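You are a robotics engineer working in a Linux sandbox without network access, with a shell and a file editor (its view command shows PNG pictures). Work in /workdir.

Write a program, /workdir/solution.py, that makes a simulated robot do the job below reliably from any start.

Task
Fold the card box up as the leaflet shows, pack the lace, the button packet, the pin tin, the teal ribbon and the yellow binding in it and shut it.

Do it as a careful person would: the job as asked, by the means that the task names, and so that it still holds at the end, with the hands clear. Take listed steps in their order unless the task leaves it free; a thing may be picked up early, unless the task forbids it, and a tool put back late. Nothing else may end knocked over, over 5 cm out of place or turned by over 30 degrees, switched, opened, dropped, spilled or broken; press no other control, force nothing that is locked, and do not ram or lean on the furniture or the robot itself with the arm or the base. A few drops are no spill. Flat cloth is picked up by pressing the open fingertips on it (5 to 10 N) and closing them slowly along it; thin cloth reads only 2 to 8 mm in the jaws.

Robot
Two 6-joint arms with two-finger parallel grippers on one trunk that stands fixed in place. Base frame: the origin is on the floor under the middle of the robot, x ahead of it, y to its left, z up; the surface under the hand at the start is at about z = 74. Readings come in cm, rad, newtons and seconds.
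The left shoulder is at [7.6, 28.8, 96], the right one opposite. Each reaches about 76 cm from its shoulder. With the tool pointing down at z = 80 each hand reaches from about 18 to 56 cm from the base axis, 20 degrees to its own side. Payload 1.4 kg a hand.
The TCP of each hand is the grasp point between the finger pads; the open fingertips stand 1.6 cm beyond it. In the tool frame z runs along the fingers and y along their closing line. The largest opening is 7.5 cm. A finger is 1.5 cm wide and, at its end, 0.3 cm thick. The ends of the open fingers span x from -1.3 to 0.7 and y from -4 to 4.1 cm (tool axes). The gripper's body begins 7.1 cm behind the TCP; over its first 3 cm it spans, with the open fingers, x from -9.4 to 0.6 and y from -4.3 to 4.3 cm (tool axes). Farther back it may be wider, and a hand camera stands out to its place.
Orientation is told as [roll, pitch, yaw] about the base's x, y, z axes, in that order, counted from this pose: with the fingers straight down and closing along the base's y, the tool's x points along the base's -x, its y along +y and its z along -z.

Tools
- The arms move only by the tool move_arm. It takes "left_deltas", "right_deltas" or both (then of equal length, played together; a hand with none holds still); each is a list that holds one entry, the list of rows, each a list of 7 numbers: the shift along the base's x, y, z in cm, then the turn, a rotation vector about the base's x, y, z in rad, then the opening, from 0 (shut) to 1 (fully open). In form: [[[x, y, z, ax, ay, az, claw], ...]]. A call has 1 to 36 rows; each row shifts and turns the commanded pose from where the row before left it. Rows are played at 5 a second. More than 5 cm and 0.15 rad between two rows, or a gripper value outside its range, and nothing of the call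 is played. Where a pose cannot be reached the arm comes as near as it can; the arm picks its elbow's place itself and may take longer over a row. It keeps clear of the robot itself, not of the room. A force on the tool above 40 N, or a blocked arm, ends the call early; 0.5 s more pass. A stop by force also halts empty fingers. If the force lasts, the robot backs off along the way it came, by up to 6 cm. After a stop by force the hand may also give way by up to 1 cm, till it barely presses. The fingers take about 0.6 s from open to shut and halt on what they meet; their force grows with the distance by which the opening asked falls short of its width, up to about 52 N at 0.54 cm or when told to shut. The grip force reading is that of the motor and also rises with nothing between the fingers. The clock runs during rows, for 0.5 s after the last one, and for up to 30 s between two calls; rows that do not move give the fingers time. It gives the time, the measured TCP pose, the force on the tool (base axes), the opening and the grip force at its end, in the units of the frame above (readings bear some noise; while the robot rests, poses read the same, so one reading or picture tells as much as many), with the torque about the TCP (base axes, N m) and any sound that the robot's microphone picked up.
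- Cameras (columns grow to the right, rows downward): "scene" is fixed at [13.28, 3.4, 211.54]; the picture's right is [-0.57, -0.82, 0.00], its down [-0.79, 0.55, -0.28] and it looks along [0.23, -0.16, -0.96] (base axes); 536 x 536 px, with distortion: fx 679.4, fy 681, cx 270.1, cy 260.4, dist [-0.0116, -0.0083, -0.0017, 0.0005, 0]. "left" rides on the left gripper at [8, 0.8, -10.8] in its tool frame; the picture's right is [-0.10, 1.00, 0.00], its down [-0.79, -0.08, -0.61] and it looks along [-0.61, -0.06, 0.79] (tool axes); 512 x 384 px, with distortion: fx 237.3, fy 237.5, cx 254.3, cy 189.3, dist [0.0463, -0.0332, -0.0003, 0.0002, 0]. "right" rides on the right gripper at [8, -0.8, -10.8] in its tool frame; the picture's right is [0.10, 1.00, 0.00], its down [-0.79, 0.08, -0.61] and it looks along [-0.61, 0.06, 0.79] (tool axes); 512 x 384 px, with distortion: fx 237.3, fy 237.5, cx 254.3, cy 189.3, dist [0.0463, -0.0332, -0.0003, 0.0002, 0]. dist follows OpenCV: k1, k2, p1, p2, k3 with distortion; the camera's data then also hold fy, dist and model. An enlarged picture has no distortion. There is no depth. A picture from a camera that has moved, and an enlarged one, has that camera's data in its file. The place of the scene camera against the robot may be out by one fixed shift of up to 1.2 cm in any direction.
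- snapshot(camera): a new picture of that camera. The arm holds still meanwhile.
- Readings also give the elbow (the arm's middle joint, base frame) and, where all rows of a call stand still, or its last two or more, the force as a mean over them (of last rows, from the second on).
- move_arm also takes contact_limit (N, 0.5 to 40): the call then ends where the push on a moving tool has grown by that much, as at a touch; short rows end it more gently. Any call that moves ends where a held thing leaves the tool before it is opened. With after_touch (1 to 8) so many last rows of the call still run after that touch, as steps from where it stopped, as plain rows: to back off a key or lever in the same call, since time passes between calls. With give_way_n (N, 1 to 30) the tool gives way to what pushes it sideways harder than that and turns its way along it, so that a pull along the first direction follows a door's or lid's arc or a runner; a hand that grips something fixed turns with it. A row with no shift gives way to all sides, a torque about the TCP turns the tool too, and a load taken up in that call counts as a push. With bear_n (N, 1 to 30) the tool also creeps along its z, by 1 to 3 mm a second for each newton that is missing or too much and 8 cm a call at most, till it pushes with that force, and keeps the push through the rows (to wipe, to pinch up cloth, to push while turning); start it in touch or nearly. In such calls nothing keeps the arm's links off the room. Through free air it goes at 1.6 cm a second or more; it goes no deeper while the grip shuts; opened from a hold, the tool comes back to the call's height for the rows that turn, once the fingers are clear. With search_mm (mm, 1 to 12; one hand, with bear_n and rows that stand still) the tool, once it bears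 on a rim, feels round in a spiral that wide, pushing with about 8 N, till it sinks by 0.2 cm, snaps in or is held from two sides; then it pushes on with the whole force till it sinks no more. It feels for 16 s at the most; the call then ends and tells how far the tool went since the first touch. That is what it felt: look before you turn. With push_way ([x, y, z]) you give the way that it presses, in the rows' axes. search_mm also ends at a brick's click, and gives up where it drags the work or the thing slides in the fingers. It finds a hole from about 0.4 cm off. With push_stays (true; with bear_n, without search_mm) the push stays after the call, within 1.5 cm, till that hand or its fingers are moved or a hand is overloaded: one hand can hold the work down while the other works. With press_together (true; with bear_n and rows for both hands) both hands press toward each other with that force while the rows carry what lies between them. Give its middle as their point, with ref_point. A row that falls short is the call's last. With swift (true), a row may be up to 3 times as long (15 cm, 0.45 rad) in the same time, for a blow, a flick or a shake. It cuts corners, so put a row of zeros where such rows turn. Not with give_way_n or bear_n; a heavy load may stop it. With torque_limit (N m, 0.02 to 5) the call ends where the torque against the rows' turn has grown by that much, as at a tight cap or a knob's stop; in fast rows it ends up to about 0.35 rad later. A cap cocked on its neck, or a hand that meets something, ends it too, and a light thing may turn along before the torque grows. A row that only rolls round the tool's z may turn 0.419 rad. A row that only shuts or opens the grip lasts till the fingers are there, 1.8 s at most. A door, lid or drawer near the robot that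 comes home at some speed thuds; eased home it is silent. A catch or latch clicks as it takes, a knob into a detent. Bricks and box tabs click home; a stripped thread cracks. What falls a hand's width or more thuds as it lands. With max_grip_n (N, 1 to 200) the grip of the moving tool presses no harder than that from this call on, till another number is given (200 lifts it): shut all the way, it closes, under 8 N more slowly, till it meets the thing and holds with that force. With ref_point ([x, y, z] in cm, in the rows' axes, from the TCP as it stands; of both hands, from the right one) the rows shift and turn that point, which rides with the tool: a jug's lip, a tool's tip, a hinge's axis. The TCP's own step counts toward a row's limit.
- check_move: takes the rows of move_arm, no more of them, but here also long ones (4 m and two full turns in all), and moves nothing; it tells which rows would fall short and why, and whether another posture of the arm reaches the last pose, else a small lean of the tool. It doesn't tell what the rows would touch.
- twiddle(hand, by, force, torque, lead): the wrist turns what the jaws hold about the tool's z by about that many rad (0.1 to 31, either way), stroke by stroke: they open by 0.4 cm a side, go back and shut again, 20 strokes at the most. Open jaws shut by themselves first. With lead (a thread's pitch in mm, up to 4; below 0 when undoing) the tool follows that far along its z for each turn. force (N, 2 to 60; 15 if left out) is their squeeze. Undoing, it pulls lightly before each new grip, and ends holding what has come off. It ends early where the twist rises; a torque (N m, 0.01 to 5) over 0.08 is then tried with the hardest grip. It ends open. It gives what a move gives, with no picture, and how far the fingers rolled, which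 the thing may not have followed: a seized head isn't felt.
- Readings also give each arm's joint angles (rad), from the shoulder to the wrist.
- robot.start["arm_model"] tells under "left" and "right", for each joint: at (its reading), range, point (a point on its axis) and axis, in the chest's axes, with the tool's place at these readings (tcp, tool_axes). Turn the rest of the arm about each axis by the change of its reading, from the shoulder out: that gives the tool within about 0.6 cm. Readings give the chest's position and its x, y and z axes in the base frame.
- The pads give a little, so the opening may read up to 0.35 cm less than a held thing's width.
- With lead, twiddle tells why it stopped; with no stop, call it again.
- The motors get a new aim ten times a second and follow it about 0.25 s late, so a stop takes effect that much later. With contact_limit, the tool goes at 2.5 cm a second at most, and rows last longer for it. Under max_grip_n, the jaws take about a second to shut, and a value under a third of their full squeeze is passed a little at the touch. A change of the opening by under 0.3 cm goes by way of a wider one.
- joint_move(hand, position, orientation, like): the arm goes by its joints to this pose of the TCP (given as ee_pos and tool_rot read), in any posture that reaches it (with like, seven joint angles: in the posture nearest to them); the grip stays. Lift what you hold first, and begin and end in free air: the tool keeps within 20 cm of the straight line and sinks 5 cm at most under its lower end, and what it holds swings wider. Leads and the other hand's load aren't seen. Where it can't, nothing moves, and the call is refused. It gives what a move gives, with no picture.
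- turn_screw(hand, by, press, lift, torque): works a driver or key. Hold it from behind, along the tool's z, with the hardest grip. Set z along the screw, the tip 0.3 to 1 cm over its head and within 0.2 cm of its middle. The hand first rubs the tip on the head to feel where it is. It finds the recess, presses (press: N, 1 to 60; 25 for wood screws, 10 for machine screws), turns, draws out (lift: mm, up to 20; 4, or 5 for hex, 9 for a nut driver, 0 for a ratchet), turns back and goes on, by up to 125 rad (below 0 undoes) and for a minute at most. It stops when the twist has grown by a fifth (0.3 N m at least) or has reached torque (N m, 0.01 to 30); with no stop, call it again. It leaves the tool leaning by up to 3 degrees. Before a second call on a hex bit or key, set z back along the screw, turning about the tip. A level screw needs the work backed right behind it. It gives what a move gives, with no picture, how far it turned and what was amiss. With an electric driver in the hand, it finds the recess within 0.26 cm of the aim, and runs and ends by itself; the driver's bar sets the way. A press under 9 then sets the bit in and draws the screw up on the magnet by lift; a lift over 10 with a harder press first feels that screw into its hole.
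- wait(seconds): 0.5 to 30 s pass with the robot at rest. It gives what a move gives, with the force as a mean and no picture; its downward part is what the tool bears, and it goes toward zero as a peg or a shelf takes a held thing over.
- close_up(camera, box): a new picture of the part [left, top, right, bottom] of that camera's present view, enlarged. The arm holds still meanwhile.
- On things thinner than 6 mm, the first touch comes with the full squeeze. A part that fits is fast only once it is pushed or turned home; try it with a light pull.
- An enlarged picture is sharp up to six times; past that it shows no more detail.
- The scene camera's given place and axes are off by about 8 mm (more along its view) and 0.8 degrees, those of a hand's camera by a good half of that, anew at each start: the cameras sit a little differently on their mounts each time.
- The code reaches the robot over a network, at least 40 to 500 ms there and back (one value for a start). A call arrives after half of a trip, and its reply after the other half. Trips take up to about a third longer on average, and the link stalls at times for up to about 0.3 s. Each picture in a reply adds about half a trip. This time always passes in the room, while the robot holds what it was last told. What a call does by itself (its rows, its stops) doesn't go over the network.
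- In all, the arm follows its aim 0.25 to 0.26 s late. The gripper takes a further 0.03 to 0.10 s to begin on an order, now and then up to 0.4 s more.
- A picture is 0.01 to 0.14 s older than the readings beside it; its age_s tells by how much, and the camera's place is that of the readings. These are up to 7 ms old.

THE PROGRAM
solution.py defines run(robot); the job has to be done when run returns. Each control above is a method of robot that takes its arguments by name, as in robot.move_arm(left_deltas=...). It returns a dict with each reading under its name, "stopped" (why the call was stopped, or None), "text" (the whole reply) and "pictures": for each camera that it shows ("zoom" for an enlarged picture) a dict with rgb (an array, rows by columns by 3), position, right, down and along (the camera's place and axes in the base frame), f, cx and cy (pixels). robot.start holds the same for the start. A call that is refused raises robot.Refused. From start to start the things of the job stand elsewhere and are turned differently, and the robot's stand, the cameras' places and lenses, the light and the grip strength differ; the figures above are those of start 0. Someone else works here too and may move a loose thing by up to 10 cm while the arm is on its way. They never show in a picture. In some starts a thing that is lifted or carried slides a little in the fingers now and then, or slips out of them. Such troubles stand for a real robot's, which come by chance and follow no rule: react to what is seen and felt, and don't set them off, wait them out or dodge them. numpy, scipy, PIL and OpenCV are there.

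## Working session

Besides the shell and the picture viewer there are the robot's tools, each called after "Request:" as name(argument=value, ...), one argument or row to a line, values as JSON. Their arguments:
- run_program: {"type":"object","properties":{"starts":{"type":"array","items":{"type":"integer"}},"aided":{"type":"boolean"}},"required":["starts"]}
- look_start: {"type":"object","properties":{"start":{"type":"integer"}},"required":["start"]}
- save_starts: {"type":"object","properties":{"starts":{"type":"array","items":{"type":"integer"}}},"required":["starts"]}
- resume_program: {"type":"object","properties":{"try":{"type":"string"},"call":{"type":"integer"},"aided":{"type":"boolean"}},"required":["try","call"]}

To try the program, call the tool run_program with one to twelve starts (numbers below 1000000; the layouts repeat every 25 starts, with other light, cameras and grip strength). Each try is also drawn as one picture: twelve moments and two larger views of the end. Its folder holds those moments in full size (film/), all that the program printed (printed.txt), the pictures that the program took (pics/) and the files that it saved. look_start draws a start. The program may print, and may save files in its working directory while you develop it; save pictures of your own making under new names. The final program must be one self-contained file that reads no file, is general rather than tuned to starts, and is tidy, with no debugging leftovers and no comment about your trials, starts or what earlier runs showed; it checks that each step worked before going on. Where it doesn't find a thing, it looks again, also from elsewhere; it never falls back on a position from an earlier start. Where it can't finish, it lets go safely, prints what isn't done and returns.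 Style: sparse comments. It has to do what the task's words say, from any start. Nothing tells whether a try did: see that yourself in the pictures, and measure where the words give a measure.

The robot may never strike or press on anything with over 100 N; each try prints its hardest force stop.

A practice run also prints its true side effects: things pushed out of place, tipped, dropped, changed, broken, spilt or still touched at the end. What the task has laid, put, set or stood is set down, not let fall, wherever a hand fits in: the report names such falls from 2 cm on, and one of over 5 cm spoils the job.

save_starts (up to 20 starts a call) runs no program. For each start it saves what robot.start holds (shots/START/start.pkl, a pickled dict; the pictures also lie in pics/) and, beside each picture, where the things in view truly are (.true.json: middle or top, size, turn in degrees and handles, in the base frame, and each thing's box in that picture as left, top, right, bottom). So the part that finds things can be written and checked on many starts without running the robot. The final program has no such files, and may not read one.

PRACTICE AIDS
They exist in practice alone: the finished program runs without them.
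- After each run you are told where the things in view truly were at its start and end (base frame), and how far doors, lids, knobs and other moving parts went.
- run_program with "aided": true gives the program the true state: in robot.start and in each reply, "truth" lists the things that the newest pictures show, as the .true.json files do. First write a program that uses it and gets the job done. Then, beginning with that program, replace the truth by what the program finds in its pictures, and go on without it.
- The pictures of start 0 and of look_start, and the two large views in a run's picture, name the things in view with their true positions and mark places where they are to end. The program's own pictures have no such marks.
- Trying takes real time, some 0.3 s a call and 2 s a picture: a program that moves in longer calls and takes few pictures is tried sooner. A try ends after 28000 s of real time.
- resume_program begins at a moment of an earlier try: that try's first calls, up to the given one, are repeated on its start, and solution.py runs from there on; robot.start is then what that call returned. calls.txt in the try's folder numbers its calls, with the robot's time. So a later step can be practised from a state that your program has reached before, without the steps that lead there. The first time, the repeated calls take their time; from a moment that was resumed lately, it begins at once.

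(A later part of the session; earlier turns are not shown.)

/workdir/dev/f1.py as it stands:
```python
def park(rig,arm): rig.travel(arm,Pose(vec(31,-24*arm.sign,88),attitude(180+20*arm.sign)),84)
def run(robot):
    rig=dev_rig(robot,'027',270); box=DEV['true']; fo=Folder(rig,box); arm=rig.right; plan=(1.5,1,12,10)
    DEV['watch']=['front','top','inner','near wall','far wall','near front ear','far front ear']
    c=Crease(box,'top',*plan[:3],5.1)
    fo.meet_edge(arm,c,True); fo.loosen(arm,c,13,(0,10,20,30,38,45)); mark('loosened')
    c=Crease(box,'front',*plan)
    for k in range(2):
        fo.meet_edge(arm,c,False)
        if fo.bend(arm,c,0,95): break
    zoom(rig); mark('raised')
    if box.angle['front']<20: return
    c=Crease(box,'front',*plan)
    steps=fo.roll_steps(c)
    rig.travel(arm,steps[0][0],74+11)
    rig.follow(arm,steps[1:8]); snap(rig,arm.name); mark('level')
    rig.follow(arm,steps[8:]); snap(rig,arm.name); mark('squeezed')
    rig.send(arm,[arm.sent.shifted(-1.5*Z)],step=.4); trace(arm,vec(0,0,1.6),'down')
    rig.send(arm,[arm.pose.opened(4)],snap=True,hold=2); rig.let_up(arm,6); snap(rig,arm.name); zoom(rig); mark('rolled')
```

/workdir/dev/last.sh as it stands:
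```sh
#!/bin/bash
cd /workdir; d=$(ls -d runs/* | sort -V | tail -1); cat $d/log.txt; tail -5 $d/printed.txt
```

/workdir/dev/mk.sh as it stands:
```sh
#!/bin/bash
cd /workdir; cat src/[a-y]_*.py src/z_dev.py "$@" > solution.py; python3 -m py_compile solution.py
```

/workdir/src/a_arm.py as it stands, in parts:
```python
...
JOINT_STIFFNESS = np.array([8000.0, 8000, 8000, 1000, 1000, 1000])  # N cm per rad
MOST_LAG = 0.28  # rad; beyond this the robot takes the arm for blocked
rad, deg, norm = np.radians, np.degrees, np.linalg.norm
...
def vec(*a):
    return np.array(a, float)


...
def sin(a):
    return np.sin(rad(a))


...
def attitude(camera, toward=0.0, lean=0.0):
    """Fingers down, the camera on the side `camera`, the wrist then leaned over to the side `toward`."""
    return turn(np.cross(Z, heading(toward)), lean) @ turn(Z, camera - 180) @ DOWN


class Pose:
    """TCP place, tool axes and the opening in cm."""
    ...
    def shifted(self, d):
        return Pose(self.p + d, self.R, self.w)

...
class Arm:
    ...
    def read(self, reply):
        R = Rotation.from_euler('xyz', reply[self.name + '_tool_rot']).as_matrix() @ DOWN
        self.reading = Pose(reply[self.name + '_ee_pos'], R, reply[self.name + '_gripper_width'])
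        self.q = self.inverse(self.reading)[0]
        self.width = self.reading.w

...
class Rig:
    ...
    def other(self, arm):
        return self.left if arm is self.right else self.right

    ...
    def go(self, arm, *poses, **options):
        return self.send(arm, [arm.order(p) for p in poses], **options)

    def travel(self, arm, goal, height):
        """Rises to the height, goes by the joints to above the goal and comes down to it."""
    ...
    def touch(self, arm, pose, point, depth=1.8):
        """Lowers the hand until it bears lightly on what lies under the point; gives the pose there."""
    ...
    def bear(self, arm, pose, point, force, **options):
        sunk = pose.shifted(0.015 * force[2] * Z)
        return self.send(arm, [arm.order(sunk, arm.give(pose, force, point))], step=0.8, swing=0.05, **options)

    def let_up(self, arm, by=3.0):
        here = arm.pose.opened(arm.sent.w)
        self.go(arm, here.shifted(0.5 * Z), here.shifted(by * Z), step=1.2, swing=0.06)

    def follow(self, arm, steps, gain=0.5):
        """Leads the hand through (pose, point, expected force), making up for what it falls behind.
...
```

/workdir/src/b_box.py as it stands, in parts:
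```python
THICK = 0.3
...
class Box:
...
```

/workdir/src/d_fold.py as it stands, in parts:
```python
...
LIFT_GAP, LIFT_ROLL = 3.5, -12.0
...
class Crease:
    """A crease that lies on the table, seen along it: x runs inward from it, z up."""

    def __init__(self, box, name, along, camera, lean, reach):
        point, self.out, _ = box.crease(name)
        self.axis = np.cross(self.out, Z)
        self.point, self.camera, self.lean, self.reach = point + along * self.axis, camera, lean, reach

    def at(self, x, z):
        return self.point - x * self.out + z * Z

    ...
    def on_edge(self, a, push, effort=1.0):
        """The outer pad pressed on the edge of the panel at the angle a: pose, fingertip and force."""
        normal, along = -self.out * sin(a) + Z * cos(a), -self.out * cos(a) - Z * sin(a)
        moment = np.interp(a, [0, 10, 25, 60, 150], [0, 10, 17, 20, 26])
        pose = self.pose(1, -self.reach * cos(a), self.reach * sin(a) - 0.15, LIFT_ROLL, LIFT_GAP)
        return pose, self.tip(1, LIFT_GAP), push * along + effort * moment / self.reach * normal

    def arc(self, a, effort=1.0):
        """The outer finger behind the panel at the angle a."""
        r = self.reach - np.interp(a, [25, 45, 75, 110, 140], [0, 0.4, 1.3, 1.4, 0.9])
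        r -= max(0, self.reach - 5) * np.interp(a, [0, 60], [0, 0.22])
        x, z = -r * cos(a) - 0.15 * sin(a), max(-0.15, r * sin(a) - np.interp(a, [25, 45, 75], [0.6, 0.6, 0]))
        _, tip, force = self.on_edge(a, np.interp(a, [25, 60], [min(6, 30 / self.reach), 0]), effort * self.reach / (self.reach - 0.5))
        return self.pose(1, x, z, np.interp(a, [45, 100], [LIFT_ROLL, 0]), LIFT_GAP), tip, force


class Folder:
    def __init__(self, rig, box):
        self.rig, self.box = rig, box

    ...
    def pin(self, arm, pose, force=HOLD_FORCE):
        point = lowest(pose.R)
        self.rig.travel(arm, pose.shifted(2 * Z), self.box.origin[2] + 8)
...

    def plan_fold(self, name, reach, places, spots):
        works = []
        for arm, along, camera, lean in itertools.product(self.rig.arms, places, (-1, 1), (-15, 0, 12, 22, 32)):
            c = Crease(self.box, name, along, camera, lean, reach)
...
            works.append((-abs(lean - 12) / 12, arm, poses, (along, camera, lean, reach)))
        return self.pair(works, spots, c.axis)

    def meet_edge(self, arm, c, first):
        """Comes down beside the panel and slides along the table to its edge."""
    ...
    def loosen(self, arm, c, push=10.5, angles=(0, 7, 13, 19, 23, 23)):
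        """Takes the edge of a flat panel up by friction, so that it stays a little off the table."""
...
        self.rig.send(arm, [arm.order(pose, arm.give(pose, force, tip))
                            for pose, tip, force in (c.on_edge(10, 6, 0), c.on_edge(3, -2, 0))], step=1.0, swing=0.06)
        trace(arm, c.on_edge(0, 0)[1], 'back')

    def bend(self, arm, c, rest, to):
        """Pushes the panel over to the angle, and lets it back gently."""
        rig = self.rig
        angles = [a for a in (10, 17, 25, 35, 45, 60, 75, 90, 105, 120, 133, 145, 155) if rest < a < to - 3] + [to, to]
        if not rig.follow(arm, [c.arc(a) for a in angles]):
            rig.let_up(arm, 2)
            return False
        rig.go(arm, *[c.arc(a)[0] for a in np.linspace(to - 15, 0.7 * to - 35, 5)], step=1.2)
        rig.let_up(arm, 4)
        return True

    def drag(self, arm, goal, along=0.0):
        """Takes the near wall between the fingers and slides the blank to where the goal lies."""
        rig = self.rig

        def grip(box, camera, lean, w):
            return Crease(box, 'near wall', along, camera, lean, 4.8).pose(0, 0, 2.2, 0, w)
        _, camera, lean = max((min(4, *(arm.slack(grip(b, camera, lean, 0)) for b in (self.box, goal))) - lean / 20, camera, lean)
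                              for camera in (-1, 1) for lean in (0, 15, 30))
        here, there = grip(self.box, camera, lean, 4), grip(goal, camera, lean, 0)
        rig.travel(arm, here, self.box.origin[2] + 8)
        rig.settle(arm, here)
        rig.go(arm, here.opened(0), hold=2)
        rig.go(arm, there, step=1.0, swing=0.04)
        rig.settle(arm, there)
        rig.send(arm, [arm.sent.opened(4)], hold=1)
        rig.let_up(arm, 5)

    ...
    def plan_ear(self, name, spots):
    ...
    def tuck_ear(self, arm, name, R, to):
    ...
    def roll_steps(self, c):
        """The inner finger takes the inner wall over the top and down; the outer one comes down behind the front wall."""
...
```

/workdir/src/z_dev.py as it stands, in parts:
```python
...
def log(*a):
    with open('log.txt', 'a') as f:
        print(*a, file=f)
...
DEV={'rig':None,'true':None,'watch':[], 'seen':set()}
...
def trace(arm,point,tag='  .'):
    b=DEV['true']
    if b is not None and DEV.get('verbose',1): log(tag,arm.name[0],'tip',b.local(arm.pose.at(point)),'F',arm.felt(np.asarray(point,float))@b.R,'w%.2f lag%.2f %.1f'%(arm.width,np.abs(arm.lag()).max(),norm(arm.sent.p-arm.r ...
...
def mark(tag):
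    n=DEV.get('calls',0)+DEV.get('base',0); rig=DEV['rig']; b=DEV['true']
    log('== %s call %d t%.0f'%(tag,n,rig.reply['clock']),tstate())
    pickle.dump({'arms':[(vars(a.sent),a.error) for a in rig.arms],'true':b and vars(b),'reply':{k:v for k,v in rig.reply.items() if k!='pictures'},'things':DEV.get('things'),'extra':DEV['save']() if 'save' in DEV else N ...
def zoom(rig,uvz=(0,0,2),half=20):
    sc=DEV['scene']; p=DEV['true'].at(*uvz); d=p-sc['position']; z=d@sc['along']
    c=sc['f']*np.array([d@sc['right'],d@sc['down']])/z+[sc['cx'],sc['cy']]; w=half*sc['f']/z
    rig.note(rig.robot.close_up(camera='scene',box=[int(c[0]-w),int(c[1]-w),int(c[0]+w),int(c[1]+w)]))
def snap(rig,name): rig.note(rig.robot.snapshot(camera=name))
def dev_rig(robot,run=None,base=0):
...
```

```bash
cd /workdir; dev/last.sh | cut -c1-200
```

```text
touch r tip [ -1.23 -19.35   0.03] F [ 1.13  0.86 -6.94] w3.50 lag0.02 0.8 (38.4 -7.8 1) nW74 fW68 nF80 fF85? F0 T0 I-0
slide r tip [ -1.49 -17.78   0.08] F [ 0.07  6.49 -5.31] w3.56 lag0.10 2.7 (38.4 -7.8 1) nW74 fW68? nF80 fF85 F-0 T0 I-0
  . r tip [ -1.48 -17.49   0.23] F [ 0.25 12.56 -1.15] w3.61 lag0.21 5.5 (38.4 -7.8 1) nW74 fW68? nF80 fF85 F0 T0 I-0
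  . r tip [ -1.45 -17.51   0.76] F [-0.29 12.26  1.11] w3.64 lag0.21 5.5 (38.4 -7.8 1) nW74 fW68? nF80 fF85 F3 T1 I0
  . r tip [ -1.47 -17.38   1.69] F [-0.32 12.32 -0.18] w3.64 lag0.20 5.5 (38.4 -7.8 1) nW74 fW68? nF80 fF85 F4 T5 I5
  . r tip [ -1.47 -17.16   2.46] F [-0.45 12.23 -1.3 ] w3.59 lag0.20 5.4 (38.4 -7.8 1) nW74 fW68? nF80 fF85 F5 T9 I9
  . r tip [ -1.49 -16.97   2.86] F [-0.86 11.92 -0.97] w3.63 lag0.20 5.3 (38.4 -7.8 1) nW74 fW68? nF80 fF85 F5 T12 I11
  . r tip [ -2.62 -11.81   3.7 ] F [-0.46  0.77  1.31] w3.50 lag0.02 0.5 (38.4 -7.8 1) nW74 fW68? nF79 fF85 F1 T-0 I-0
back r tip [ -1.36 -18.72   0.36] F [ 0.04  0.07 -0.81] w3.50 lag0.01 0.2 (38.4 -7.8 1) nW74 fW68? nF79 fF85 F1 T-0 I-0
== loosened call 283 t518 (38.4 -7.8 1) nW74 fW68? nF79 fF85 nB83 fB81
touch r tip [ -1.35 -19.53   0.05] F [ 1.33  1.09 -7.41] w3.49 lag0.03 0.8 (38.4 -7.8 1) nW74 fW68 nF79 fF85? F1 T-0 I-0
slide r tip [ -1.55 -17.75   0.09] F [ 0.08  6.26 -5.22] w3.54 lag0.10 2.6 (38.4 -7.8 1) nW74 fW68? nF79 fF85 F0 T-0 I-0
  . r tip [ -1.52 -17.77   1.24] F [-0.05  3.75  1.02] w3.53 lag0.05 1.8 (38.4 -7.8 1) nW74 fW68? nF79 fF85 F5 T2 I2
  . r tip [ -1.52 -17.49   2.42] F [0.02 4.49 0.6 ] w3.56 lag0.07 2.1 (38.4 -7.8 1) nW74 fW68? nF79 fF85 F8 T5 I5
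  . r tip [ -1.76 -15.51   3.69] F [0.17 2.17 0.95] w3.51 lag0.04 1.2 (38.4 -7.8 1) nW74 fW68? nF79 fF85 F0 T-0 I-0
  . r tip [ -1.34 -14.11   5.16] F [0.09 0.09 0.18] w3.51 lag0.01 0.2 (38.4 -7.8 1) nW74 fW68? nF79 fF85 F0 T-0 I-0
  . r tip [ -1.31 -13.64   6.05] F [ 0.16  0.06 -0.22] w3.51 lag0.01 0.1 (38.4 -7.8 1) nW74 fW68? nF79 fF85 F0 T-0 I-0
  . r tip [ -1.21 -11.99   7.07] F [ 0.17  0.32 -0.12] w3.51 lag0.02 0.3 (38.4 -7.8 1) nW74 fW68? nF79 fF85 F0 T-0 I-0
  . r tip [-1.08 -9.78  7.74] F [ 0.02  0.49 -0.65] w3.51 lag0.02 0.3 (38.4 -7.8 1) nW74 fW68? nF79 fF85 F0 T-0 I-0
  . r tip [-1.23 -7.7   7.84] F [ 0.03  0.39 -0.8 ] w3.51 lag0.02 0.2 (38.4 -7.8 1) nW74 fW68 nF79 fF85 F0 T-0 I-0?
  . r tip [-1.32 -7.16  7.68] F [-0.09  0.44 -0.43] w3.51 lag0.02 0.3 (38.4 -7.8 1) nW74 fW68 nF79 fF85 F0 T-0 I-0?
  . r tip [-1.37 -7.18  7.8 ] F [-0.05  0.42 -0.89] w3.51 lag0.02 0.3 (38.4 -7.8 1) nW74 fW68 nF79 fF85 F0 T-0 I-0?
NOTE ['2.58 times; it has an f, cx and cy of its own']
== raised call 301 t539 (38.4 -7.8 1) nW74 fW68? nF79 fF85 nB83 fB81
```

```bash
cd /workdir; python3 - <<'E'
s=open('src/d_fold.py').read()
s=s.replace('''        self.rig.bear(arm, self.rig.touch(arm, pose, point), point, -force * Z)
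''','''        self.pinned = arm, self.rig.touch(arm, pose, point), point, -force * Z
        self.brace(0)

    def brace(self, against):
        arm, pose, point, force = self.pinned
        self.rig.bear(arm, pose, point, force + against)
''')
s=s.replace('''        self.rig.follow(arm, [c.on_edge(a, push) for a in angles])
''','''        self.brace((push - 10) * c.out)
        self.rig.follow(arm, [c.on_edge(a, push) for a in angles])
''').replace("""        trace(arm, c.on_edge(0, 0)[1], 'back')
""","""        trace(arm, c.on_edge(0, 0)[1], 'back')
        self.brace(0)
""")
open('src/d_fold.py','w').write(s)
s=open('dev/f1.py').read()
a=s.index("    rig=dev_rig"); b=s.index("    for k in range(2)")
s=s[:a]+'''    rig=dev_rig(robot,'026',264); box=DEV['true']; fo=Folder(rig,box)
    DEV['watch']=['front','top','inner','near wall','far wall','near front ear','far front ear']
    arm,plan,hold=fo.plan_fold('front',10,(-1.5,1.5),[box.at(u,v,.3) for u in (-1.5,0,1.5) for v in (3,5,10)]); log(plan)
    fo.pin(rig.other(arm),hold)
    c=Crease(box,'top',*plan[:3],5.1)
    fo.meet_edge(arm,c,True); fo.loosen(arm,c,16.5,(0,10,20,30,38,45,50)); mark('loosened')
    if box.angle['top']<1: return
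    c=Crease(box,'front',*plan)
'''+s[b:]
open('dev/f1.py','w').write(s)
E
sed -i 's/MOST_LAG = 0.28/MOST_LAG = 0.3/' src/a_arm.py; dev/mk.sh dev/f1.py
```

```text
(no output)
```

Request:
resume_program(
  try="026_start14",
  call=264,
  aided=true,
)

```text
start 14: the program ran to its end; ended at 520 s after 19 calls; force stops 0; side effects: trim box back is still touched; picture: runs/029_start14/film.png
truly, at the start (base frame, cm): card box middle [40.1, -4.6, 74.1], turned 10.0 degrees; lace middle [35.9, 34.5, 74.9], turned 166.0 degrees; card box inside top [40.1, -4.4, 74.3], turned 10.0 degrees; button packet middle [62.3, 33.9, 74.9], turned -16.0 degrees; pin tin middle [60.5, -25.9, 74.9], turned -12.0 degrees; teal ribbon middle [42.0, -30.7, 74.9], turned 151.0 degrees; yellow binding middle [49.5, -43.3, 74.9], turned 73.0 degrees; card box left back ear middle [26.9, 3.7, 74.1], turned to 0.0 degrees (shut 90.0, open 0.0); card box left lid wing middle [26.0, 14.1, 74.1], turned to 0.0 degrees (shut 90.0, open 0.0); card box back wall middle [38.2, 5.8, 74.1], turned to -0.0 degrees (shut 90.0, open 0.0); card box left side middle [28.7, -6.6, 74.1], turned to 0.0 degrees (shut 90.0, open 0.0); card box lid middle [36.4, 15.7, 74.1], turned to 0.0 degrees (shut 90.0, open 0.0); card box left front ear middle [30.6, -17.2, 74.1], turned to -0.0 degrees (shut 90.0, open 0.0); card box front wall middle [42.0, -15.0, 74.1], turned to -0.0 degrees (shut 90.0, open 0.0); card box wall top middle [42.5, -17.7, 74.1], turned to -0.0 degrees (shut 90.0, open 0.0); card box lid flap middle [34.7, 25.2, 74.1], turned to 0.0 degrees (shut 90.0, open 0.0)
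truly, at the end (base frame, cm): card box middle [38.3, -7.7, 74.2], turned 1.0 degrees; lace middle [35.9, 34.5, 74.9], turned 166.0 degrees; card box inside top [38.3, -7.6, 74.3], turned 1.0 degrees; button packet middle [62.3, 33.9, 74.9], turned -16.0 degrees; pin tin middle [60.5, -25.9, 74.9], turned -12.0 degrees; teal ribbon middle [42.0, -30.7, 74.9], turned 151.0 degrees; yellow binding middle [49.5, -43.3, 74.9], turned 73.0 degrees; card box back wall middle [38.1, 2.8, 74.1], turned to 0.2 degrees (shut 90.0, open 0.0); card box inner wall middle [38.6, -23.7, 74.2], turned to -0.6 degrees (shut 90.0, open 0.0); card box wall top middle [38.6, -21.0, 74.2], turned to -0.6 degrees (shut 90.0, open 0.0); card box left back ear middle [31.0, 0.3, 77.2], turned to 82.7 degrees (shut 90.0, open 0.0); card box front wall middle [38.5, -18.3, 74.2], turned to 0.3 degrees (shut 90.0, open 0.0); card box right back ear middle [45.8, 0.6, 77.4], turned to 81.4 degrees (shut 90.0, open 0.0); card box lid middle [38.0, 12.9, 74.2], turned to 0.0 degrees (shut 90.0, open 0.0); card box left front ear middle [31.5, -16.2, 77.3], turned to 79.4 degrees (shut 90.0, open 0.0); card box right front ear middle [45.9, -15.7, 77.5], turned to 85.0 degrees (shut 90.0, open 0.0)
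truly, parts that move: card box left back ear turns from 90 (shut) to 0 (open) degrees: 0 at the start, 0 to 82.7 on the way, 82.7 at the end; card box left lid wing turns from 90 (shut) to 0 (open) degrees: 0 at the start, 0 to 0.4 on the way, 0.4 at the end; card box back wall turns from 90 (shut) to 0 (open) degrees: -0 at the start, -0 to 2.4 on the way, 0.2 at the end; card box left side turns from 90 (shut) to 0 (open) degrees: 0 at the start, 0 to 74.3 on the way, 74.3 at the end; card box lid turns from 90 (shut) to 0 (open) degrees: 0 at the start, 0 to 0 on the way, 0 at the end; card box left front ear turns from 90 (shut) to 0 (open) degrees: -0 at the start, -0 to 79.5 on the way, 79.4 at the end; card box front wall turns from 90 (shut) to 0 (open) degrees: -0 at the start, -0 to 3.9 on the way, 0.3 at the end; card box wall top turns from 90 (shut) to 0 (open) degrees: -0 at the start, -0.6 to 9.8 on the way, -0.6 at the end
```

```bash
cd /workdir; dev/last.sh | cut -c1-200
```

```text
pair right hold [-1.28 10.78  1.75] [ 0.14 -0.45 -0.88] room 3.8 merit 6.0
(1.5, 1, 12, 10)
touch r tip [ -1.25 -19.36   0.05] F [ 1.2   0.89 -7.24] w3.51 lag0.02 0.8 (38.3 -7.7 1) nW74? fW68? nF80 fF85 F0 T0 I-0
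slide r tip [ -1.46 -17.82   0.06] F [-0.04  6.51 -4.96] w3.54 lag0.11 2.7 (38.3 -7.7 1) nW74? fW68? nF80 fF85 F-0 T0 I-0
  . r tip [ -1.48 -17.41   0.17] F [ 0.1  15.74 -0.59] w3.60 lag0.27 6.9 (38.3 -7.7 1) nW74? fW68? nF80 fF85 F-0 T0 I-0
  . r tip [ -1.46 -17.47   0.66] F [-0.49 15.29  1.64] w3.64 lag0.26 6.9 (38.3 -7.7 1 tilt(1, 74.3)) nW74? fW68? nF80 fF85 F-0 T0 I-0
  . r tip [ -1.49 -17.44   1.47] F [-0.78 15.14  1.14] w3.64 lag0.26 6.8 (38.3 -7.7 1 tilt(2, 74.5)) nW74? fW68? nF80 fF85 F1 T0 I-0
  . r tip [ -1.49 -17.13   2.42] F [-0.85 14.67 -1.1 ] w3.63 lag0.25 6.4 (38.3 -7.7 1) nW74? fW68? nF79 fF85 F4 T10 I9
  . r tip [ -2.52 -11.86   3.51] F [-0.64  3.07 -0.15] w3.49 lag0.06 1.3 (38.3 -7.7 1) nW74? fW68? nF79 fF85 F0 T-1 I-1
back r tip [ -1.4  -18.81   0.39] F [ 0.16  0.2  -1.27] w3.49 lag0.01 0.2 (38.3 -7.7 1) nW74? fW68? nF79 fF85 F0 T-1 I-1
== loosened call 283 t520 (38.3 -7.7 1) nW74? fW68? nF79 fF85 nB83 fB81
```

```bash
cd /workdir; python3 - <<'E'
s=open('src/d_fold.py').read()
s=s.replace("self.reach * sin(a) - 0.15, LIFT_ROLL, LIFT_GAP)","self.reach * sin(a) - 0.15, LIFT_ROLL + 0.8 * a, LIFT_GAP)")
open('src/d_fold.py','w').write(s)
E
sed -i 's/fo.loosen(arm,c,16.5,(0,10,20,30,38,45,50))/fo.loosen(arm,c,13,(0,10,20,25,30,35,40,45,50))/' dev/f1.py; dev/mk.sh dev/f1.py
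```

```text
(no output)
```

Request:
resume_program(
  try="026_start14",
  call=264,
  aided=true,
)

```text
start 14: the program ran to its end; ended at 546 s after 41 calls; force stops 0; side effects: trim box back is still touched; picture: runs/030_start14/film.png
truly, at the start (base frame, cm): card box middle [40.1, -4.6, 74.1], turned 10.0 degrees; lace middle [35.9, 34.5, 74.9], turned 166.0 degrees; card box inside top [40.1, -4.4, 74.3], turned 10.0 degrees; button packet middle [62.3, 33.9, 74.9], turned -16.0 degrees; pin tin middle [60.5, -25.9, 74.9], turned -12.0 degrees; teal ribbon middle [42.0, -30.7, 74.9], turned 151.0 degrees; yellow binding middle [49.5, -43.3, 74.9], turned 73.0 degrees; card box left back ear middle [26.9, 3.7, 74.1], turned to 0.0 degrees (shut 90.0, open 0.0); card box left lid wing middle [26.0, 14.1, 74.1], turned to 0.0 degrees (shut 90.0, open 0.0); card box back wall middle [38.2, 5.8, 74.1], turned to -0.0 degrees (shut 90.0, open 0.0); card box left side middle [28.7, -6.6, 74.1], turned to 0.0 degrees (shut 90.0, open 0.0); card box lid middle [36.4, 15.7, 74.1], turned to 0.0 degrees (shut 90.0, open 0.0); card box left front ear middle [30.6, -17.2, 74.1], turned to -0.0 degrees (shut 90.0, open 0.0); card box front wall middle [42.0, -15.0, 74.1], turned to -0.0 degrees (shut 90.0, open 0.0); card box wall top middle [42.5, -17.7, 74.1], turned to -0.0 degrees (shut 90.0, open 0.0); card box lid flap middle [34.7, 25.2, 74.1], turned to 0.0 degrees (shut 90.0, open 0.0)
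truly, at the end (base frame, cm): card box middle [38.3, -7.7, 74.2], turned 1.0 degrees; lace middle [35.9, 34.5, 74.9], turned 166.0 degrees; card box inside top [38.3, -7.5, 74.3], turned 1.0 degrees; button packet middle [62.3, 33.9, 74.9], turned -16.0 degrees; pin tin middle [60.5, -25.9, 74.9], turned -12.0 degrees; teal ribbon middle [42.0, -30.7, 74.9], turned 151.0 degrees; yellow binding middle [49.5, -43.3, 74.9], turned 73.0 degrees; card box back wall middle [38.1, 2.9, 74.1], turned to 0.1 degrees (shut 90.0, open 0.0); card box left back ear middle [31.0, 0.3, 77.2], turned to 82.5 degrees (shut 90.0, open 0.0); card box inner wall middle [38.6, -22.7, 76.4], turned to 1.8 degrees (shut 90.0, open 0.0); card box right back ear middle [45.8, 0.7, 77.4], turned to 81.2 degrees (shut 90.0, open 0.0); card box lid middle [37.9, 12.9, 74.2], turned to 0.1 degrees (shut 90.0, open 0.0); card box wall top middle [38.6, -20.9, 74.4], turned to 45.3 degrees (shut 90.0, open 0.0); card box left front ear middle [31.5, -16.2, 77.3], turned to 79.3 degrees (shut 90.0, open 0.0); card box front wall middle [38.6, -18.3, 74.2], turned to -0.2 degrees (shut 90.0, open 0.0); card box right front ear middle [45.9, -15.6, 77.5], turned to 84.8 degrees (shut 90.0, open 0.0)
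truly, parts that move: card box left back ear turns from 90 (shut) to 0 (open) degrees: 0 at the start, 0 to 82.7 on the way, 82.5 at the end; card box left lid wing turns from 90 (shut) to 0 (open) degrees: 0 at the start, 0 to 0.4 on the way, 0.4 at the end; card box back wall turns from 90 (shut) to 0 (open) degrees: -0 at the start, -0 to 7.5 on the way, 0.1 at the end; card box left side turns from 90 (shut) to 0 (open) degrees: 0 at the start, 0 to 74.3 on the way, 74.3 at the end; card box lid turns from 90 (shut) to 0 (open) degrees: 0 at the start, 0 to 0.1 on the way, 0.1 at the end; card box left front ear turns from 90 (shut) to 0 (open) degrees: -0 at the start, -0 to 79.5 on the way, 79.3 at the end; card box front wall turns from 90 (shut) to 0 (open) degrees: -0 at the start, -1.3 to 14.4 on the way, -0.2 at the end; card box wall top turns from 90 (shut) to 0 (open) degrees: -0 at the start, -0 to 91.3 on the way, 45.3 at the end
```

```bash
cd /workdir; dev/last.sh | cut -c1-200 | sed 's/nW.*fF8[0-9]?\?//'
```

```text
pair right hold [-1.28 10.78  1.75] [ 0.14 -0.45 -0.88] room 3.8 merit 6.0
(1.5, 1, 12, 10)
touch r tip [ -1.18 -19.29   0.02] F [ 1.05  0.75 -6.78] w3.52 lag0.02 0.8 (38.3 -7.7 1)  F0 T0 I-0
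slide r tip [ -1.38 -17.78   0.07] F [-0.07  6.47 -5.12] w3.56 lag0.10 2.8 (38.3 -7.7 1)  F0 T0 I-0
  . r tip [ -1.37 -17.52   0.17] F [ 0.03 12.54 -0.47] w3.61 lag0.21 5.5 (38.3 -7.7 1)  F0 T0 I-0
  . r tip [ -1.32 -17.43   0.84] F [-0.41 12.3   0.83] w3.61 lag0.21 5.7 (38.3 -7.7 1 tilt(1, 74.3))  F2 T0 I-0
  . r tip [ -1.37 -17.21   1.8 ] F [-0.23 12.21 -1.04] w3.61 lag0.21 5.9 (38.3 -7.7 1)  F4 T7 I7
  . r tip [ -1.4  -17.03   2.31] F [-0.06 11.85 -2.61] w3.61 lag0.20 6.0 (38.3 -7.7 1)  F4 T10 I10
  . r tip [ -1.42 -16.86   2.59] F [-0.05 11.5  -3.22] w3.58 lag0.20 6.0 (38.3 -7.7 1)  F5 T12 I12
  . r tip [ -1.46 -16.75   2.81] F [-0.21 11.46 -3.1 ] w3.60 lag0.19 6.1 (38.3 -7.7 1)  F5 T14 I13
  . r tip [ -1.51 -16.59   3.07] F [-0.35 11.53 -2.91] w3.61 lag0.19 6.2 (38.3 -7.7 1)  F6 T16 I14
  . r tip [ -1.54 -15.9    3.47] F [-0.03 10.18 -4.27] w3.58 lag0.18 6.0 (38.3 -7.7 1)  F-0 T33 I16
  . r tip [ -1.57 -15.47   3.79] F [ 0.43  8.94 -5.5 ] w3.58 lag0.16 5.8 (38.3 -7.7 1)  F-0 T40 I16
back r tip [ -1.25 -19.01   0.51] F [ 0.08  0.68 -1.88] w3.51 lag0.01 0.4 (38.3 -7.7 1)  F-1 T12 I1
== loosened call 287 t524 (38.3 -7.7 1)  nB83 fB81 T12
touch r tip [ -1.25 -19.38   0.02] F [ 1.14  0.74 -6.93] w3.48 lag0.03 0.8 (38.3 -7.7 1)  F-1 T8 I0
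slide r tip [ -1.52 -17.56   0.08] F [ 0.01  5.87 -5.01] w3.54 lag0.09 2.5 (38.3 -7.7 1)  F-1 T12 I1
  . r tip [ -1.47 -17.32   1.27] F [-0.09  3.22  0.96] w3.54 lag0.05 1.5 (38.3 -7.7 1)  F1 T19 I4
  . r tip [ -1.46 -16.85   2.39] F [-0.18  3.22  1.22] w3.54 lag0.04 1.6 (38.3 -7.7 1)  F4 T25 I7
  . r tip [ -1.48 -16.13   3.63] F [-0.19  3.13  1.17] w3.55 lag0.04 1.5 (38.3 -7.7 1)  F8 T30 I9
  . r tip [ -1.46 -15.49   4.82] F [-0.24  3.35  1.15] w3.55 lag0.04 1.7 (38.3 -7.7 1 tilt(2, 74.4))  F10 T33 I11
  . r tip [ -1.49 -14.26   5.78] F [-0.28  3.28  1.21] w3.55 lag0.05 1.6 (38.3 -7.7 1 tilt(2, 74.4))  F14 T41 I14
  . r tip [ -1.52 -12.26   6.97] F [-0.22  3.58  0.87] w3.55 lag0.05 1.8 (38.3 -7.7 1 tilt(4, 74.7))  F14 T61 I14
  . r tip [-1.58 -9.72  7.74] F [-0.02  3.27 -0.41] w3.55 lag0.05 1.7 (38.3 -7.6 1 tilt(8, 75.2))  F14 T91 I13
  . r tip [-1.29 -5.97  7.87] F [-0.08  0.31  0.19] w3.50 lag0.01 0.2 (38.3 -7.7 1)  F-0 T45 I13?
  . r tip [-1.37 -6.15  7.72] F [-0.13  0.3   0.32] w3.50 lag0.01 0.2 (38.3 -7.7 1)  F-0 T45 I13?
  . r tip [-1.36 -6.54  7.73] F [-0.2   0.22  0.38] w3.50 lag0.01 0.2 (38.3 -7.7 1)  F-0 T45 I13?
NOTE ['2.57 times; it has an f, cx and cy of its own']
== raised call 305 t546 (38.3 -7.7 1)  nB82 fB81 T45 I2
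```

```bash
cd /workdir; python3 - <<'E'
s=open('src/d_fold.py').read()
s=s.replace("def __init__(self, box, name, along, camera, lean, reach):","def __init__(self, box, name, along, camera, lean, reach, lead=15):")
s=s.replace("        self.axis = np.cross(self.out, Z)\n","        self.axis, self.lead = np.cross(self.out, Z), lead\n")
s=s.replace("np.interp(a, [45, 100], [LIFT_ROLL, 0])","np.interp(a, [50, 110], [-self.lead, 0])")
s=s.replace("np.interp(a, [25, 60], [min(6, 30 / self.reach), 0])","np.interp(a, [25, 60], [18 / self.reach, 0])")
s=s.replace('''        angles = [a for a in (10, 17,''','''        first = c.arc(0)[0]
        rig.go(arm, first.shifted(c.out + 0.6 * Z), first.shifted(0.8 * c.out), first, step=1.0, swing=0.1)
        angles = [a for a in (10, 17,''')
s=s.replace("poses = [c.pose(1, -reach - 1.2, 2, LIFT_ROLL, LIFT_GAP), c.arc(10)[0], c.arc(90)[0], c.arc(150)[0]]","poses = keys(c)")
s=s.replace("def plan_fold(self, name, reach, places, spots):","def plan_fold(self, name, reach, lead, places, spots, keys):")
s=s.replace("c = Crease(self.box, name, along, camera, lean, reach)\n","c = Crease(self.box, name, along, camera, lean, reach, lead)\n").replace("(along, camera, lean, reach)))","(along, camera, lean, reach, lead)))")
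open('src/d_fold.py','w').write(s)
s=open('dev/f1.py').read()
a=s.index("    arm,plan,hold"); b=s.index("    zoom(rig); mark('raised')")
s=s[:a]+'''    arm,plan,hold=fo.plan_fold('front',10,38,(-1.5,1.5),[box.at(u,v,.3) for u in (-1.5,0,1.5) for v in (3,5,7)],lambda c:[c.arc(0)[0],c.arc(60)[0]]+[s[0] for s in fo.roll_steps(c)[::3]]); log(plan)
    fo.pin(rig.other(arm),hold)
    c=Crease(box,'top',*plan[:3],5.1)
    fo.meet_edge(arm,c,True); fo.loosen(arm,c,13,(0,10,20,27,34,40,45)); mark('loosened')
    if box.angle['top']<1: return
    c=Crease(box,'front',*plan)
    fo.bend(arm,c,0,95)
'''+s[b:]
open('dev/f1.py','w').write(s)
E
dev/mk.sh dev/f1.py
```

```text
(no output)
```

Request:
resume_program(
  try="026_start14",
  call=264,
  aided=true,
)

```text
start 14: the program ran to its end; ended at 561 s after 54 calls; force stops 1, the hardest at 43 N; side effects: trim box is still touched; picture: runs/031_start14/film.png
truly, at the start (base frame, cm): card box middle [40.1, -4.6, 74.1], turned 10.0 degrees; lace middle [35.9, 34.5, 74.9], turned 166.0 degrees; card box inside top [40.1, -4.4, 74.3], turned 10.0 degrees; button packet middle [62.3, 33.9, 74.9], turned -16.0 degrees; pin tin middle [60.5, -25.9, 74.9], turned -12.0 degrees; teal ribbon middle [42.0, -30.7, 74.9], turned 151.0 degrees; yellow binding middle [49.5, -43.3, 74.9], turned 73.0 degrees; card box left back ear middle [26.9, 3.7, 74.1], turned to 0.0 degrees (shut 90.0, open 0.0); card box left lid wing middle [26.0, 14.1, 74.1], turned to 0.0 degrees (shut 90.0, open 0.0); card box back wall middle [38.2, 5.8, 74.1], turned to -0.0 degrees (shut 90.0, open 0.0); card box left side middle [28.7, -6.6, 74.1], turned to 0.0 degrees (shut 90.0, open 0.0); card box lid middle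 [36.4, 15.7, 74.1], turned to 0.0 degrees (shut 90.0, open 0.0); card box left front ear middle [30.6, -17.2, 74.1], turned to -0.0 degrees (shut 90.0, open 0.0); card box front wall middle [42.0, -15.0, 74.1], turned to -0.0 degrees (shut 90.0, open 0.0); card box wall top middle [42.5, -17.7, 74.1], turned to -0.0 degrees (shut 90.0, open 0.0); card box lid flap middle [34.7, 25.2, 74.1], turned to 0.0 degrees (shut 90.0, open 0.0)
truly, at the end (base frame, cm): card box middle [37.9, -7.3, 74.1], turned 0.0 degrees; lace middle [35.9, 34.5, 74.9], turned 166.0 degrees; card box inside top [37.9, -7.1, 74.3], turned 0.0 degrees; button packet middle [62.3, 33.9, 74.9], turned -16.0 degrees; pin tin middle [60.5, -25.9, 74.9], turned -12.0 degrees; teal ribbon middle [42.0, -30.7, 74.9], turned 151.0 degrees; yellow binding middle [49.5, -43.3, 74.9], turned 73.0 degrees; card box back wall middle [37.9, 3.3, 74.1], turned to 0.0 degrees (shut 90.0, open 0.0); card box inner wall middle [38.0, -18.1, 81.2], turned to 1.3 degrees (shut 90.0, open 0.0); card box left back ear middle [30.7, 0.8, 77.2], turned to 82.6 degrees (shut 90.0, open 0.0); card box wall top middle [38.0, -18.0, 78.6], turned to 31.0 degrees (shut 90.0, open 0.0); card box right back ear middle [45.1, 1.0, 77.2], turned to 81.4 degrees (shut 90.0, open 0.0); card box front wall middle [38.0, -16.7, 76.2], turned to 57.4 degrees (shut 90.0, open 0.0); card box left front ear middle [31.0, -15.6, 77.3], turned to 81.8 degrees (shut 90.0, open 0.0); card box left side middle [28.1, -7.3, 76.5], turned to 74.2 degrees (shut 90.0, open 0.0); card box right front ear middle [45.0, -15.3, 77.3], turned to 85.1 degrees (shut 90.0, open 0.0)
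truly, parts that move: card box left back ear turns from 90 (shut) to 0 (open) degrees: 0 at the start, 0 to 82.7 on the way, 82.6 at the end; card box left lid wing turns from 90 (shut) to 0 (open) degrees: 0 at the start, 0 to 0.4 on the way, 0.4 at the end; card box back wall turns from 90 (shut) to 0 (open) degrees: -0 at the start, -0 to 0.3 on the way, 0 at the end; card box left side turns from 90 (shut) to 0 (open) degrees: 0 at the start, 0 to 75 on the way, 74.2 at the end; card box lid turns from 90 (shut) to 0 (open) degrees: 0 at the start, -0.3 to 0 on the way, -0.3 at the end; card box left front ear turns from 90 (shut) to 0 (open) degrees: -0 at the start, -0 to 144.5 on the way, 81.8 at the end; card box front wall turns from 90 (shut) to 0 (open) degrees: -0 at the start, -0.1 to 101.9 on the way, 57.4 at the end; card box wall top turns from 90 (shut) to 0 (open) degrees: -0 at the start, -0 to 58.5 on the way, 31 at the end
```

```bash
cd /workdir; dev/last.sh | cut -c1-200 | sed 's/ w[0-9.]* lag[0-9.]* [0-9.]*//'
```

```text
pair right hold [-1.31  7.39  1.94] [ 0.12 -0.45 -0.88] room 3.9 merit 6.5
(1.5, 1, 12, 10, 38)
touch r tip [ -1.29 -19.33   0.04] F [ 1.23  0.86 -7.24] (38.3 -7.7 1) nW74 fW68? nF80 fF85 F0 T0 I-0
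slide r tip [ -1.51 -17.75   0.06] F [-0.    6.39 -4.99] (38.3 -7.7 1) nW74 fW68? nF80 fF85 F-0 T0 I-0
  . r tip [ -1.54 -17.48   0.14] F [ 0.21 12.53 -0.63] (38.3 -7.7 1) nW74 fW68? nF80 fF85 F-0 T0 I-0
  . r tip [ -1.5  -17.49   0.71] F [-0.25 12.21  1.49] (38.3 -7.6 1) nW74 fW68? nF80 fF85 F2 T2 I1
  . r tip [ -1.48 -17.26   1.72] F [-0.05 12.12 -0.39] (38.3 -7.6 1) nW74 fW68? nF80 fF85 F4 T7 I6
  . r tip [ -1.55 -17.     2.39] F [ 0.31 11.69 -2.33] (38.3 -7.6 1) nW74 fW68? nF80 fF85 F5 T11 I10
  . r tip [ -1.56 -16.78   2.81] F [ 0.36 11.32 -3.2 ] (38.3 -7.6 1) nW74 fW68? nF80 fF85 F6 T13 I12
  . r tip [ -1.59 -16.63   3.05] F [ 0.21 11.43 -2.86] (38.3 -7.6 1) nW74 fW68? nF80 fF85 F6 T15 I14
  . r tip [ -1.62 -16.26   3.45] F [ 0.44 10.88 -3.75] (38.3 -7.6 1) nW74 fW68? nF80 fF85 F4 T24 I15
back r tip [ -1.38 -18.92   0.36] F [-0.01  0.28 -0.76] (38.3 -7.6 1) nW74 fW68? nF80 fF85 F-0 T7 I-0
== loosened call 285 t522 (38.3 -7.6 1) nW74 fW68? nF80 fF85 nB83 fB81 T7
  . r tip [ -1.67 -17.78   1.22] F [0.19 1.82 0.82] (38.3 -7.6 1) nW74 fW68? nF80 fF85 F2 T10 I1
  . r tip [ -1.65 -17.47   2.29] F [0.24 2.03 1.19] (38.3 -7.6 1) nW74 fW68? nF80 fF85 F5 T13 I3
  . r tip [ -1.59 -16.86   3.54] F [0.28 2.34 1.12] (38.3 -7.6 1) nW74 fW68? nF80 fF85 F10 T18 I6
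  . r tip [ -1.49 -16.02   4.66] F [0.32 2.78 1.13] (38.3 -7.6 1) nW74 fW68? nF80 fF85 F14 T22 I9
  . r tip [ -1.37 -14.71   5.77] F [0.35 3.21 0.41] (38.3 -7.6 1) nW74 fW68? nF80 fF85 F24 T24 I10
  . r tip [ -1.2  -12.32   7.07] F [ 0.16  3.12 -0.35] (38.3 -7.6 1) nW74 fW68? nF80 fF85 F45 T23 I9
  . r tip [-1.17 -9.96  7.81] F [-0.03  2.71 -1.22] (38.3 -7.6 1) nW74 fW68? nF81 fF85 F65 T20 I7
  . r tip [-1.24 -7.85  8.01] F [-0.02  2.26 -2.2 ] (38.3 -7.6 1) nW74 fW68? nF87 fF86 F81 T18 I6
  . r tip [-1.27 -7.28  7.9 ] F [-0.07  2.03 -2.67] (38.3 -7.6 1) nW74 fW68? nF88 fF88 F86 T18 I6
  . r tip [-1.26 -7.33  7.87] F [-0.12  1.87 -3.  ] (38.3 -7.6 1) nW74 fW68? nF88 fF88 F86 T17 I6
NOTE ['2.58 times; it has an f, cx and cy of its own']
== raised call 299 t539 (38.4 -7.6 1) nW74 fW68? nF80 fF85? nB83 fB81 F43 T10 I1
  . r tip [ -1.33 -12.76   6.38] F [-0.01  0.85  0.23] (38.4 -7.6 1) nW74 fW68? nF80 fF85 F59 T11 I2
  . r tip [-1.42 -9.99  7.56] F [-0.21  0.69  1.14] (38.4 -7.6 1) nW74 fW68? nF84 fF85 F73 T13 I3
  . r tip [-1.48 -8.08  8.06] F [-0.02  1.81  0.11] (38.4 -7.6 1) nW74 fW68? nF88 fF87 F85 T13 I3
  . r tip [-1.5  -6.45  8.01] F [-0.14  3.37 -0.35] (38.4 -7.6 1) nW74 fW68? nF108 fF103 F95 T16 I4
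  . r tip [-1.55 -5.5   7.52] F [ 0.1   3.97 -3.98] (38.4 -7.6 1) nW73 fW68? nF124 fF112 F98 T25 I9
  . r tip [-1.56 -4.49  6.49] F [ 0.42  2.71 -7.49] (38.4 -7.6 1) nW71 fW68? nF134 fF126 F101 T42 I12
  . r tip [-1.54 -4.24  5.8 ] F [  1.46   2.56 -14.42] (38.4 -7.6 1) nW71 fW68? nF138 fF138 F102 T52 I12
== level call 308 t551 (38.4 -7.6 1) nW71 fW68? nF138 fF138 nB83 fB81 F102 T52 I12
  . r tip [-1.56 -4.21  5.55] F [  2.41   3.49 -19.78] (38.4 -7.6 1) nW73 fW68? nF141 fF141 F102 T56 I12
  . r tip [-1.57 -4.13  5.29] F [  4.73   5.78 -29.32] (38.4 -7.6 1) nW74 fW68? nF143 fF143 F102 T57 I12
  . r tip [-1.62 -4.2   4.91] F [  6.94   6.18 -35.9 ] (38.4 -7.6 1) nW74 fW68? nF144 fF144 F101 T58 I12
NOTE ['stopped in row 2 (right hand): the force on the tool passed its limit at 43 N (the readings are from after the stop); the commanded pose is now the measured one']
== squeezed call 313 t556 (37.9 -7.3 0) nW74 fW68? nF128 fF128 nB83 fB81 F98 T57 I8
down r tip [-0.86 -4.94  5.86] F [ 1.56  1.36 -8.09] (37.9 -7.3 0) nW75 fW68? nF130 fF130 F98 T57 I10
NOTE ['2.57 times; it has an f, cx and cy of its own']
== rolled call 318 t560 (37.9 -7.3 0) nW74 fW68? nF82 fF85 nB83 fB81 F57 T31 I1
```

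```bash
cd /workdir; python3 - <<'E'
s=open('src/d_fold.py').read()
s=s.replace("[0, 10, 25, 60, 150], [0, 10, 17, 20, 26])","[0, 12, 30, 60, 130, 150], [0, 19, 17, 18, 24, 50])")
s=s.replace("if rest < a < to - 3] + [to, to]","if rest < a < to - 3] + [to] * 3")
s=s.replace("    def drag(self",'''    def fold_side(self, name):
        box, s = self.box, -1 if name.startswith('near') else 1
        spots = [box.at(s * u, v, THICK) for u in (-5, -2.5, 0, 3) for v in (-5, 0, 5)]
        arm, plan, hold = self.plan_fold(name, 4.8, 18, (-5, 0, 5), spots, lambda c: [
            c.on_edge(0, 0)[0].shifted(1.2 * c.out + 2 * Z), c.on_edge(32, 0)[0], c.arc(10)[0], c.arc(90)[0], c.arc(150)[0]])
        c = Crease(box, name, *plan)
        log(name, plan)
        self.rig.travel(arm, c.on_edge(0, 0)[0].shifted(1.2 * c.out + 6 * Z), box.origin[2] + 8)
        self.pin(self.rig.other(arm), hold)
        self.meet_edge(arm, c, False)
        self.loosen(arm, c, 11.5, (0, 8, 15, 22, 28, 33))
        self.bend(arm, c, 0, 152)
        self.rig.let_up(self.rig.other(arm), 7)

    def drag(self''')
open('src/d_fold.py','w').write(s)
E
cat > dev/f1.py <<'E'
def park(rig,arm): rig.travel(arm,Pose(vec(31,-24*arm.sign,88),attitude(180+20*arm.sign)),84)
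def parks(rig): park(rig,rig.left); park(rig,rig.right)
def ears(rig,fo,box):
    for end,s in (('front',1),('back',-1)):
      for side in ('near','far'):
        name='%s %s ear'%(side,end); DEV['watch']=[name,side+' wall']
        parks(rig)
        arm,R,hold=fo.plan_ear(name,[box.at(u,s*v,.3) for u in (-3,0,3) for v in (2,5)])
        fo.pin(rig.other(arm),hold,15)
        fo.tuck_ear(arm,name,R,122)
        rig.let_up(rig.other(arm),7)
    parks(rig); snap(rig,'scene'); mark('ears')
def run(robot):
    rig=dev_rig(robot); box=DEV['true']; fo=Folder(rig,box)
    parks(rig); DEV['watch']=['near wall']
    fo.fold_side('near wall'); parks(rig); snap(rig,'scene'); mark('near')
    if box.angle['near wall']<70: return
    fo.drag(rig.left,Box(vec(38,-8,74),0)); parks(rig); DEV['watch']=['far wall']
    fo.fold_side('far wall'); parks(rig); snap(rig,'scene'); mark('far')
    if box.angle['far wall']<70: return
    ears(rig,fo,box)
E
dev/mk.sh dev/f1.py
```

```text
(no output)
```

Request:
run_program(
  starts=[14],
  aided=true,
)

```text
start 14: the program ran to its end; ended at 56 s after 28 calls; force stops 0; side effects: none; picture: runs/032_start14/film.png
truly, at the start (base frame, cm): card box middle [40.1, -4.6, 74.1], turned 10.0 degrees; lace middle [35.9, 34.5, 74.9], turned 166.0 degrees; card box inside top [40.1, -4.4, 74.3], turned 10.0 degrees; button packet middle [62.3, 33.9, 74.9], turned -16.0 degrees; pin tin middle [60.5, -25.9, 74.9], turned -12.0 degrees; teal ribbon middle [42.0, -30.7, 74.9], turned 151.0 degrees; yellow binding middle [49.5, -43.3, 74.9], turned 73.0 degrees; card box left back ear middle [26.9, 3.7, 74.1], turned to 0.0 degrees (shut 90.0, open 0.0); card box left lid wing middle [26.0, 14.1, 74.1], turned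 to 0.0 degrees (shut 90.0, open 0.0); card box back wall middle [38.2, 5.8, 74.1], turned to -0.0 degrees (shut 90.0, open 0.0); card box left side middle [28.7, -6.6, 74.1], turned to 0.0 degrees (shut 90.0, open 0.0); card box lid middle [36.4, 15.7, 74.1], turned to 0.0 degrees (shut 90.0, open 0.0); card box left front ear middle [30.6, -17.2, 74.1], turned to -0.0 degrees (shut 90.0, open 0.0); card box front wall middle [42.0, -15.0, 74.1], turned to -0.0 degrees (shut 90.0, open 0.0); card box wall top middle [42.5, -17.7, 74.1], turned to -0.0 degrees (shut 90.0, open 0.0); card box lid flap middle [34.7, 25.2, 74.1], turned to 0.0 degrees (shut 90.0, open 0.0)
truly, at the end (base frame, cm): card box middle [40.1, -4.5, 74.2], turned 10.0 degrees; lace middle [35.9, 34.5, 74.9], turned 166.0 degrees; card box inside top [40.1, -4.4, 74.3], turned 10.0 degrees; button packet middle [62.3, 33.9, 74.9], turned -16.0 degrees; pin tin middle [60.5, -25.9, 74.9], turned -12.0 degrees; teal ribbon middle [42.0, -30.7, 74.9], turned 151.0 degrees; yellow binding middle [49.5, -43.3, 74.9], turned 73.0 degrees; card box lid flap middle [34.7, 25.2, 74.1], turned to -0.0 degrees (shut 90.0, open 0.0); card box left front ear middle [30.6, -17.2, 74.2], turned to 0.0 degrees (shut 90.0, open 0.0); card box lid middle [36.4, 15.8, 74.1], turned to 0.0 degrees (shut 90.0, open 0.0); card box left lid wing middle [26.0, 14.2, 74.1], turned to -0.0 degrees (shut 90.0, open 0.0); card box inner wall middle [42.9, -20.3, 74.2], turned to -0.0 degrees (shut 90.0, open 0.0); card box wall top middle [42.4, -17.6, 74.2], turned to -0.0 degrees (shut 90.0, open 0.0); card box front wall middle [42.0, -14.9, 74.2], turned to 0.0 degrees (shut 90.0, open 0.0); card box right lid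 wing middle [46.8, 17.9, 74.2], turned to 0.0 degrees (shut 90.0, open 0.0); card box left side middle [28.7, -6.6, 74.2], turned to 0.0 degrees (shut 90.0, open 0.0)
truly, parts that move: card box left back ear turns from 90 (shut) to 0 (open) degrees: 0 at the start, 0 to 0.1 on the way, 0.1 at the end; card box left lid wing turns from 90 (shut) to 0 (open) degrees: 0 at the start, 0 to 0 on the way, -0 at the end; card box back wall turns from 90 (shut) to 0 (open) degrees: -0 at the start, -0 to 0.1 on the way, -0 at the end; card box left side turns from 90 (shut) to 0 (open) degrees: 0 at the start, 0 to 13.5 on the way, 0 at the end; card box lid turns from 90 (shut) to 0 (open) degrees: 0 at the start, 0 to 0 on the way, 0 at the end; card box left front ear turns from 90 (shut) to 0 (open) degrees: -0 at the start, -0 to -0 on the way, 0 at the end; card box front wall turns from 90 (shut) to 0 (open) degrees: -0 at the start, -0 to -0 on the way, 0 at the end; card box wall top turns from 90 (shut) to 0 (open) degrees: -0 at the start, -0 to -0 on the way, -0 at the end
```

```bash
cd /workdir; dev/last.sh | cut -c1-160 | sed 's/ w[0-9.]* lag/ /'
```

```text
pair right hold [5.74 0.59 1.7 ] [-0.12 -0.63 -0.77] room 3.0 merit 5.6
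near wall (0, -1, 12, 4.8, 18)
touch r tip [-15.05   0.15   0.02] F [ 2.36  0.88 -9.46] 0.03 0.8 (40.1 -4.6 10) nW0
slide r tip [-13.86  -0.03   0.09] F [ 7.08  0.16 -5.73] 0.12 4.0 (40.1 -4.6 10) nW0
  . r tip [-13.63  -0.05   0.21] F [11.44  0.28 -0.95] 0.21 8.8 (40.1 -4.6 10) nW0
  . r tip [-13.57  -0.04   0.72] F [11.2   0.25  1.21] 0.22 9.5 (40.1 -4.6 10) nW6
  . r tip [-13.43  -0.04   1.27] F [11.34  0.34  1.34] 0.23 9.7 (40.1 -4.6 10) nW14
  . r tip [-5.2   2.3   3.02] F [ 0.71 -0.66  2.84] 0.03 1.5 (40.1 -4.6 10) nW0
back r tip [-14.15  -0.06   0.3 ] F [-1.47 -0.02 -0.38] 0.02 1.3 (40.1 -4.6 10) nW-0
  . r tip [-10.38   1.62   2.23] F [ 0.03 -0.47  1.08] 0.01 0.4 (40.1 -4.6 10) nW0
== near call 28 t56 (40.1 -4.5 10) 
```

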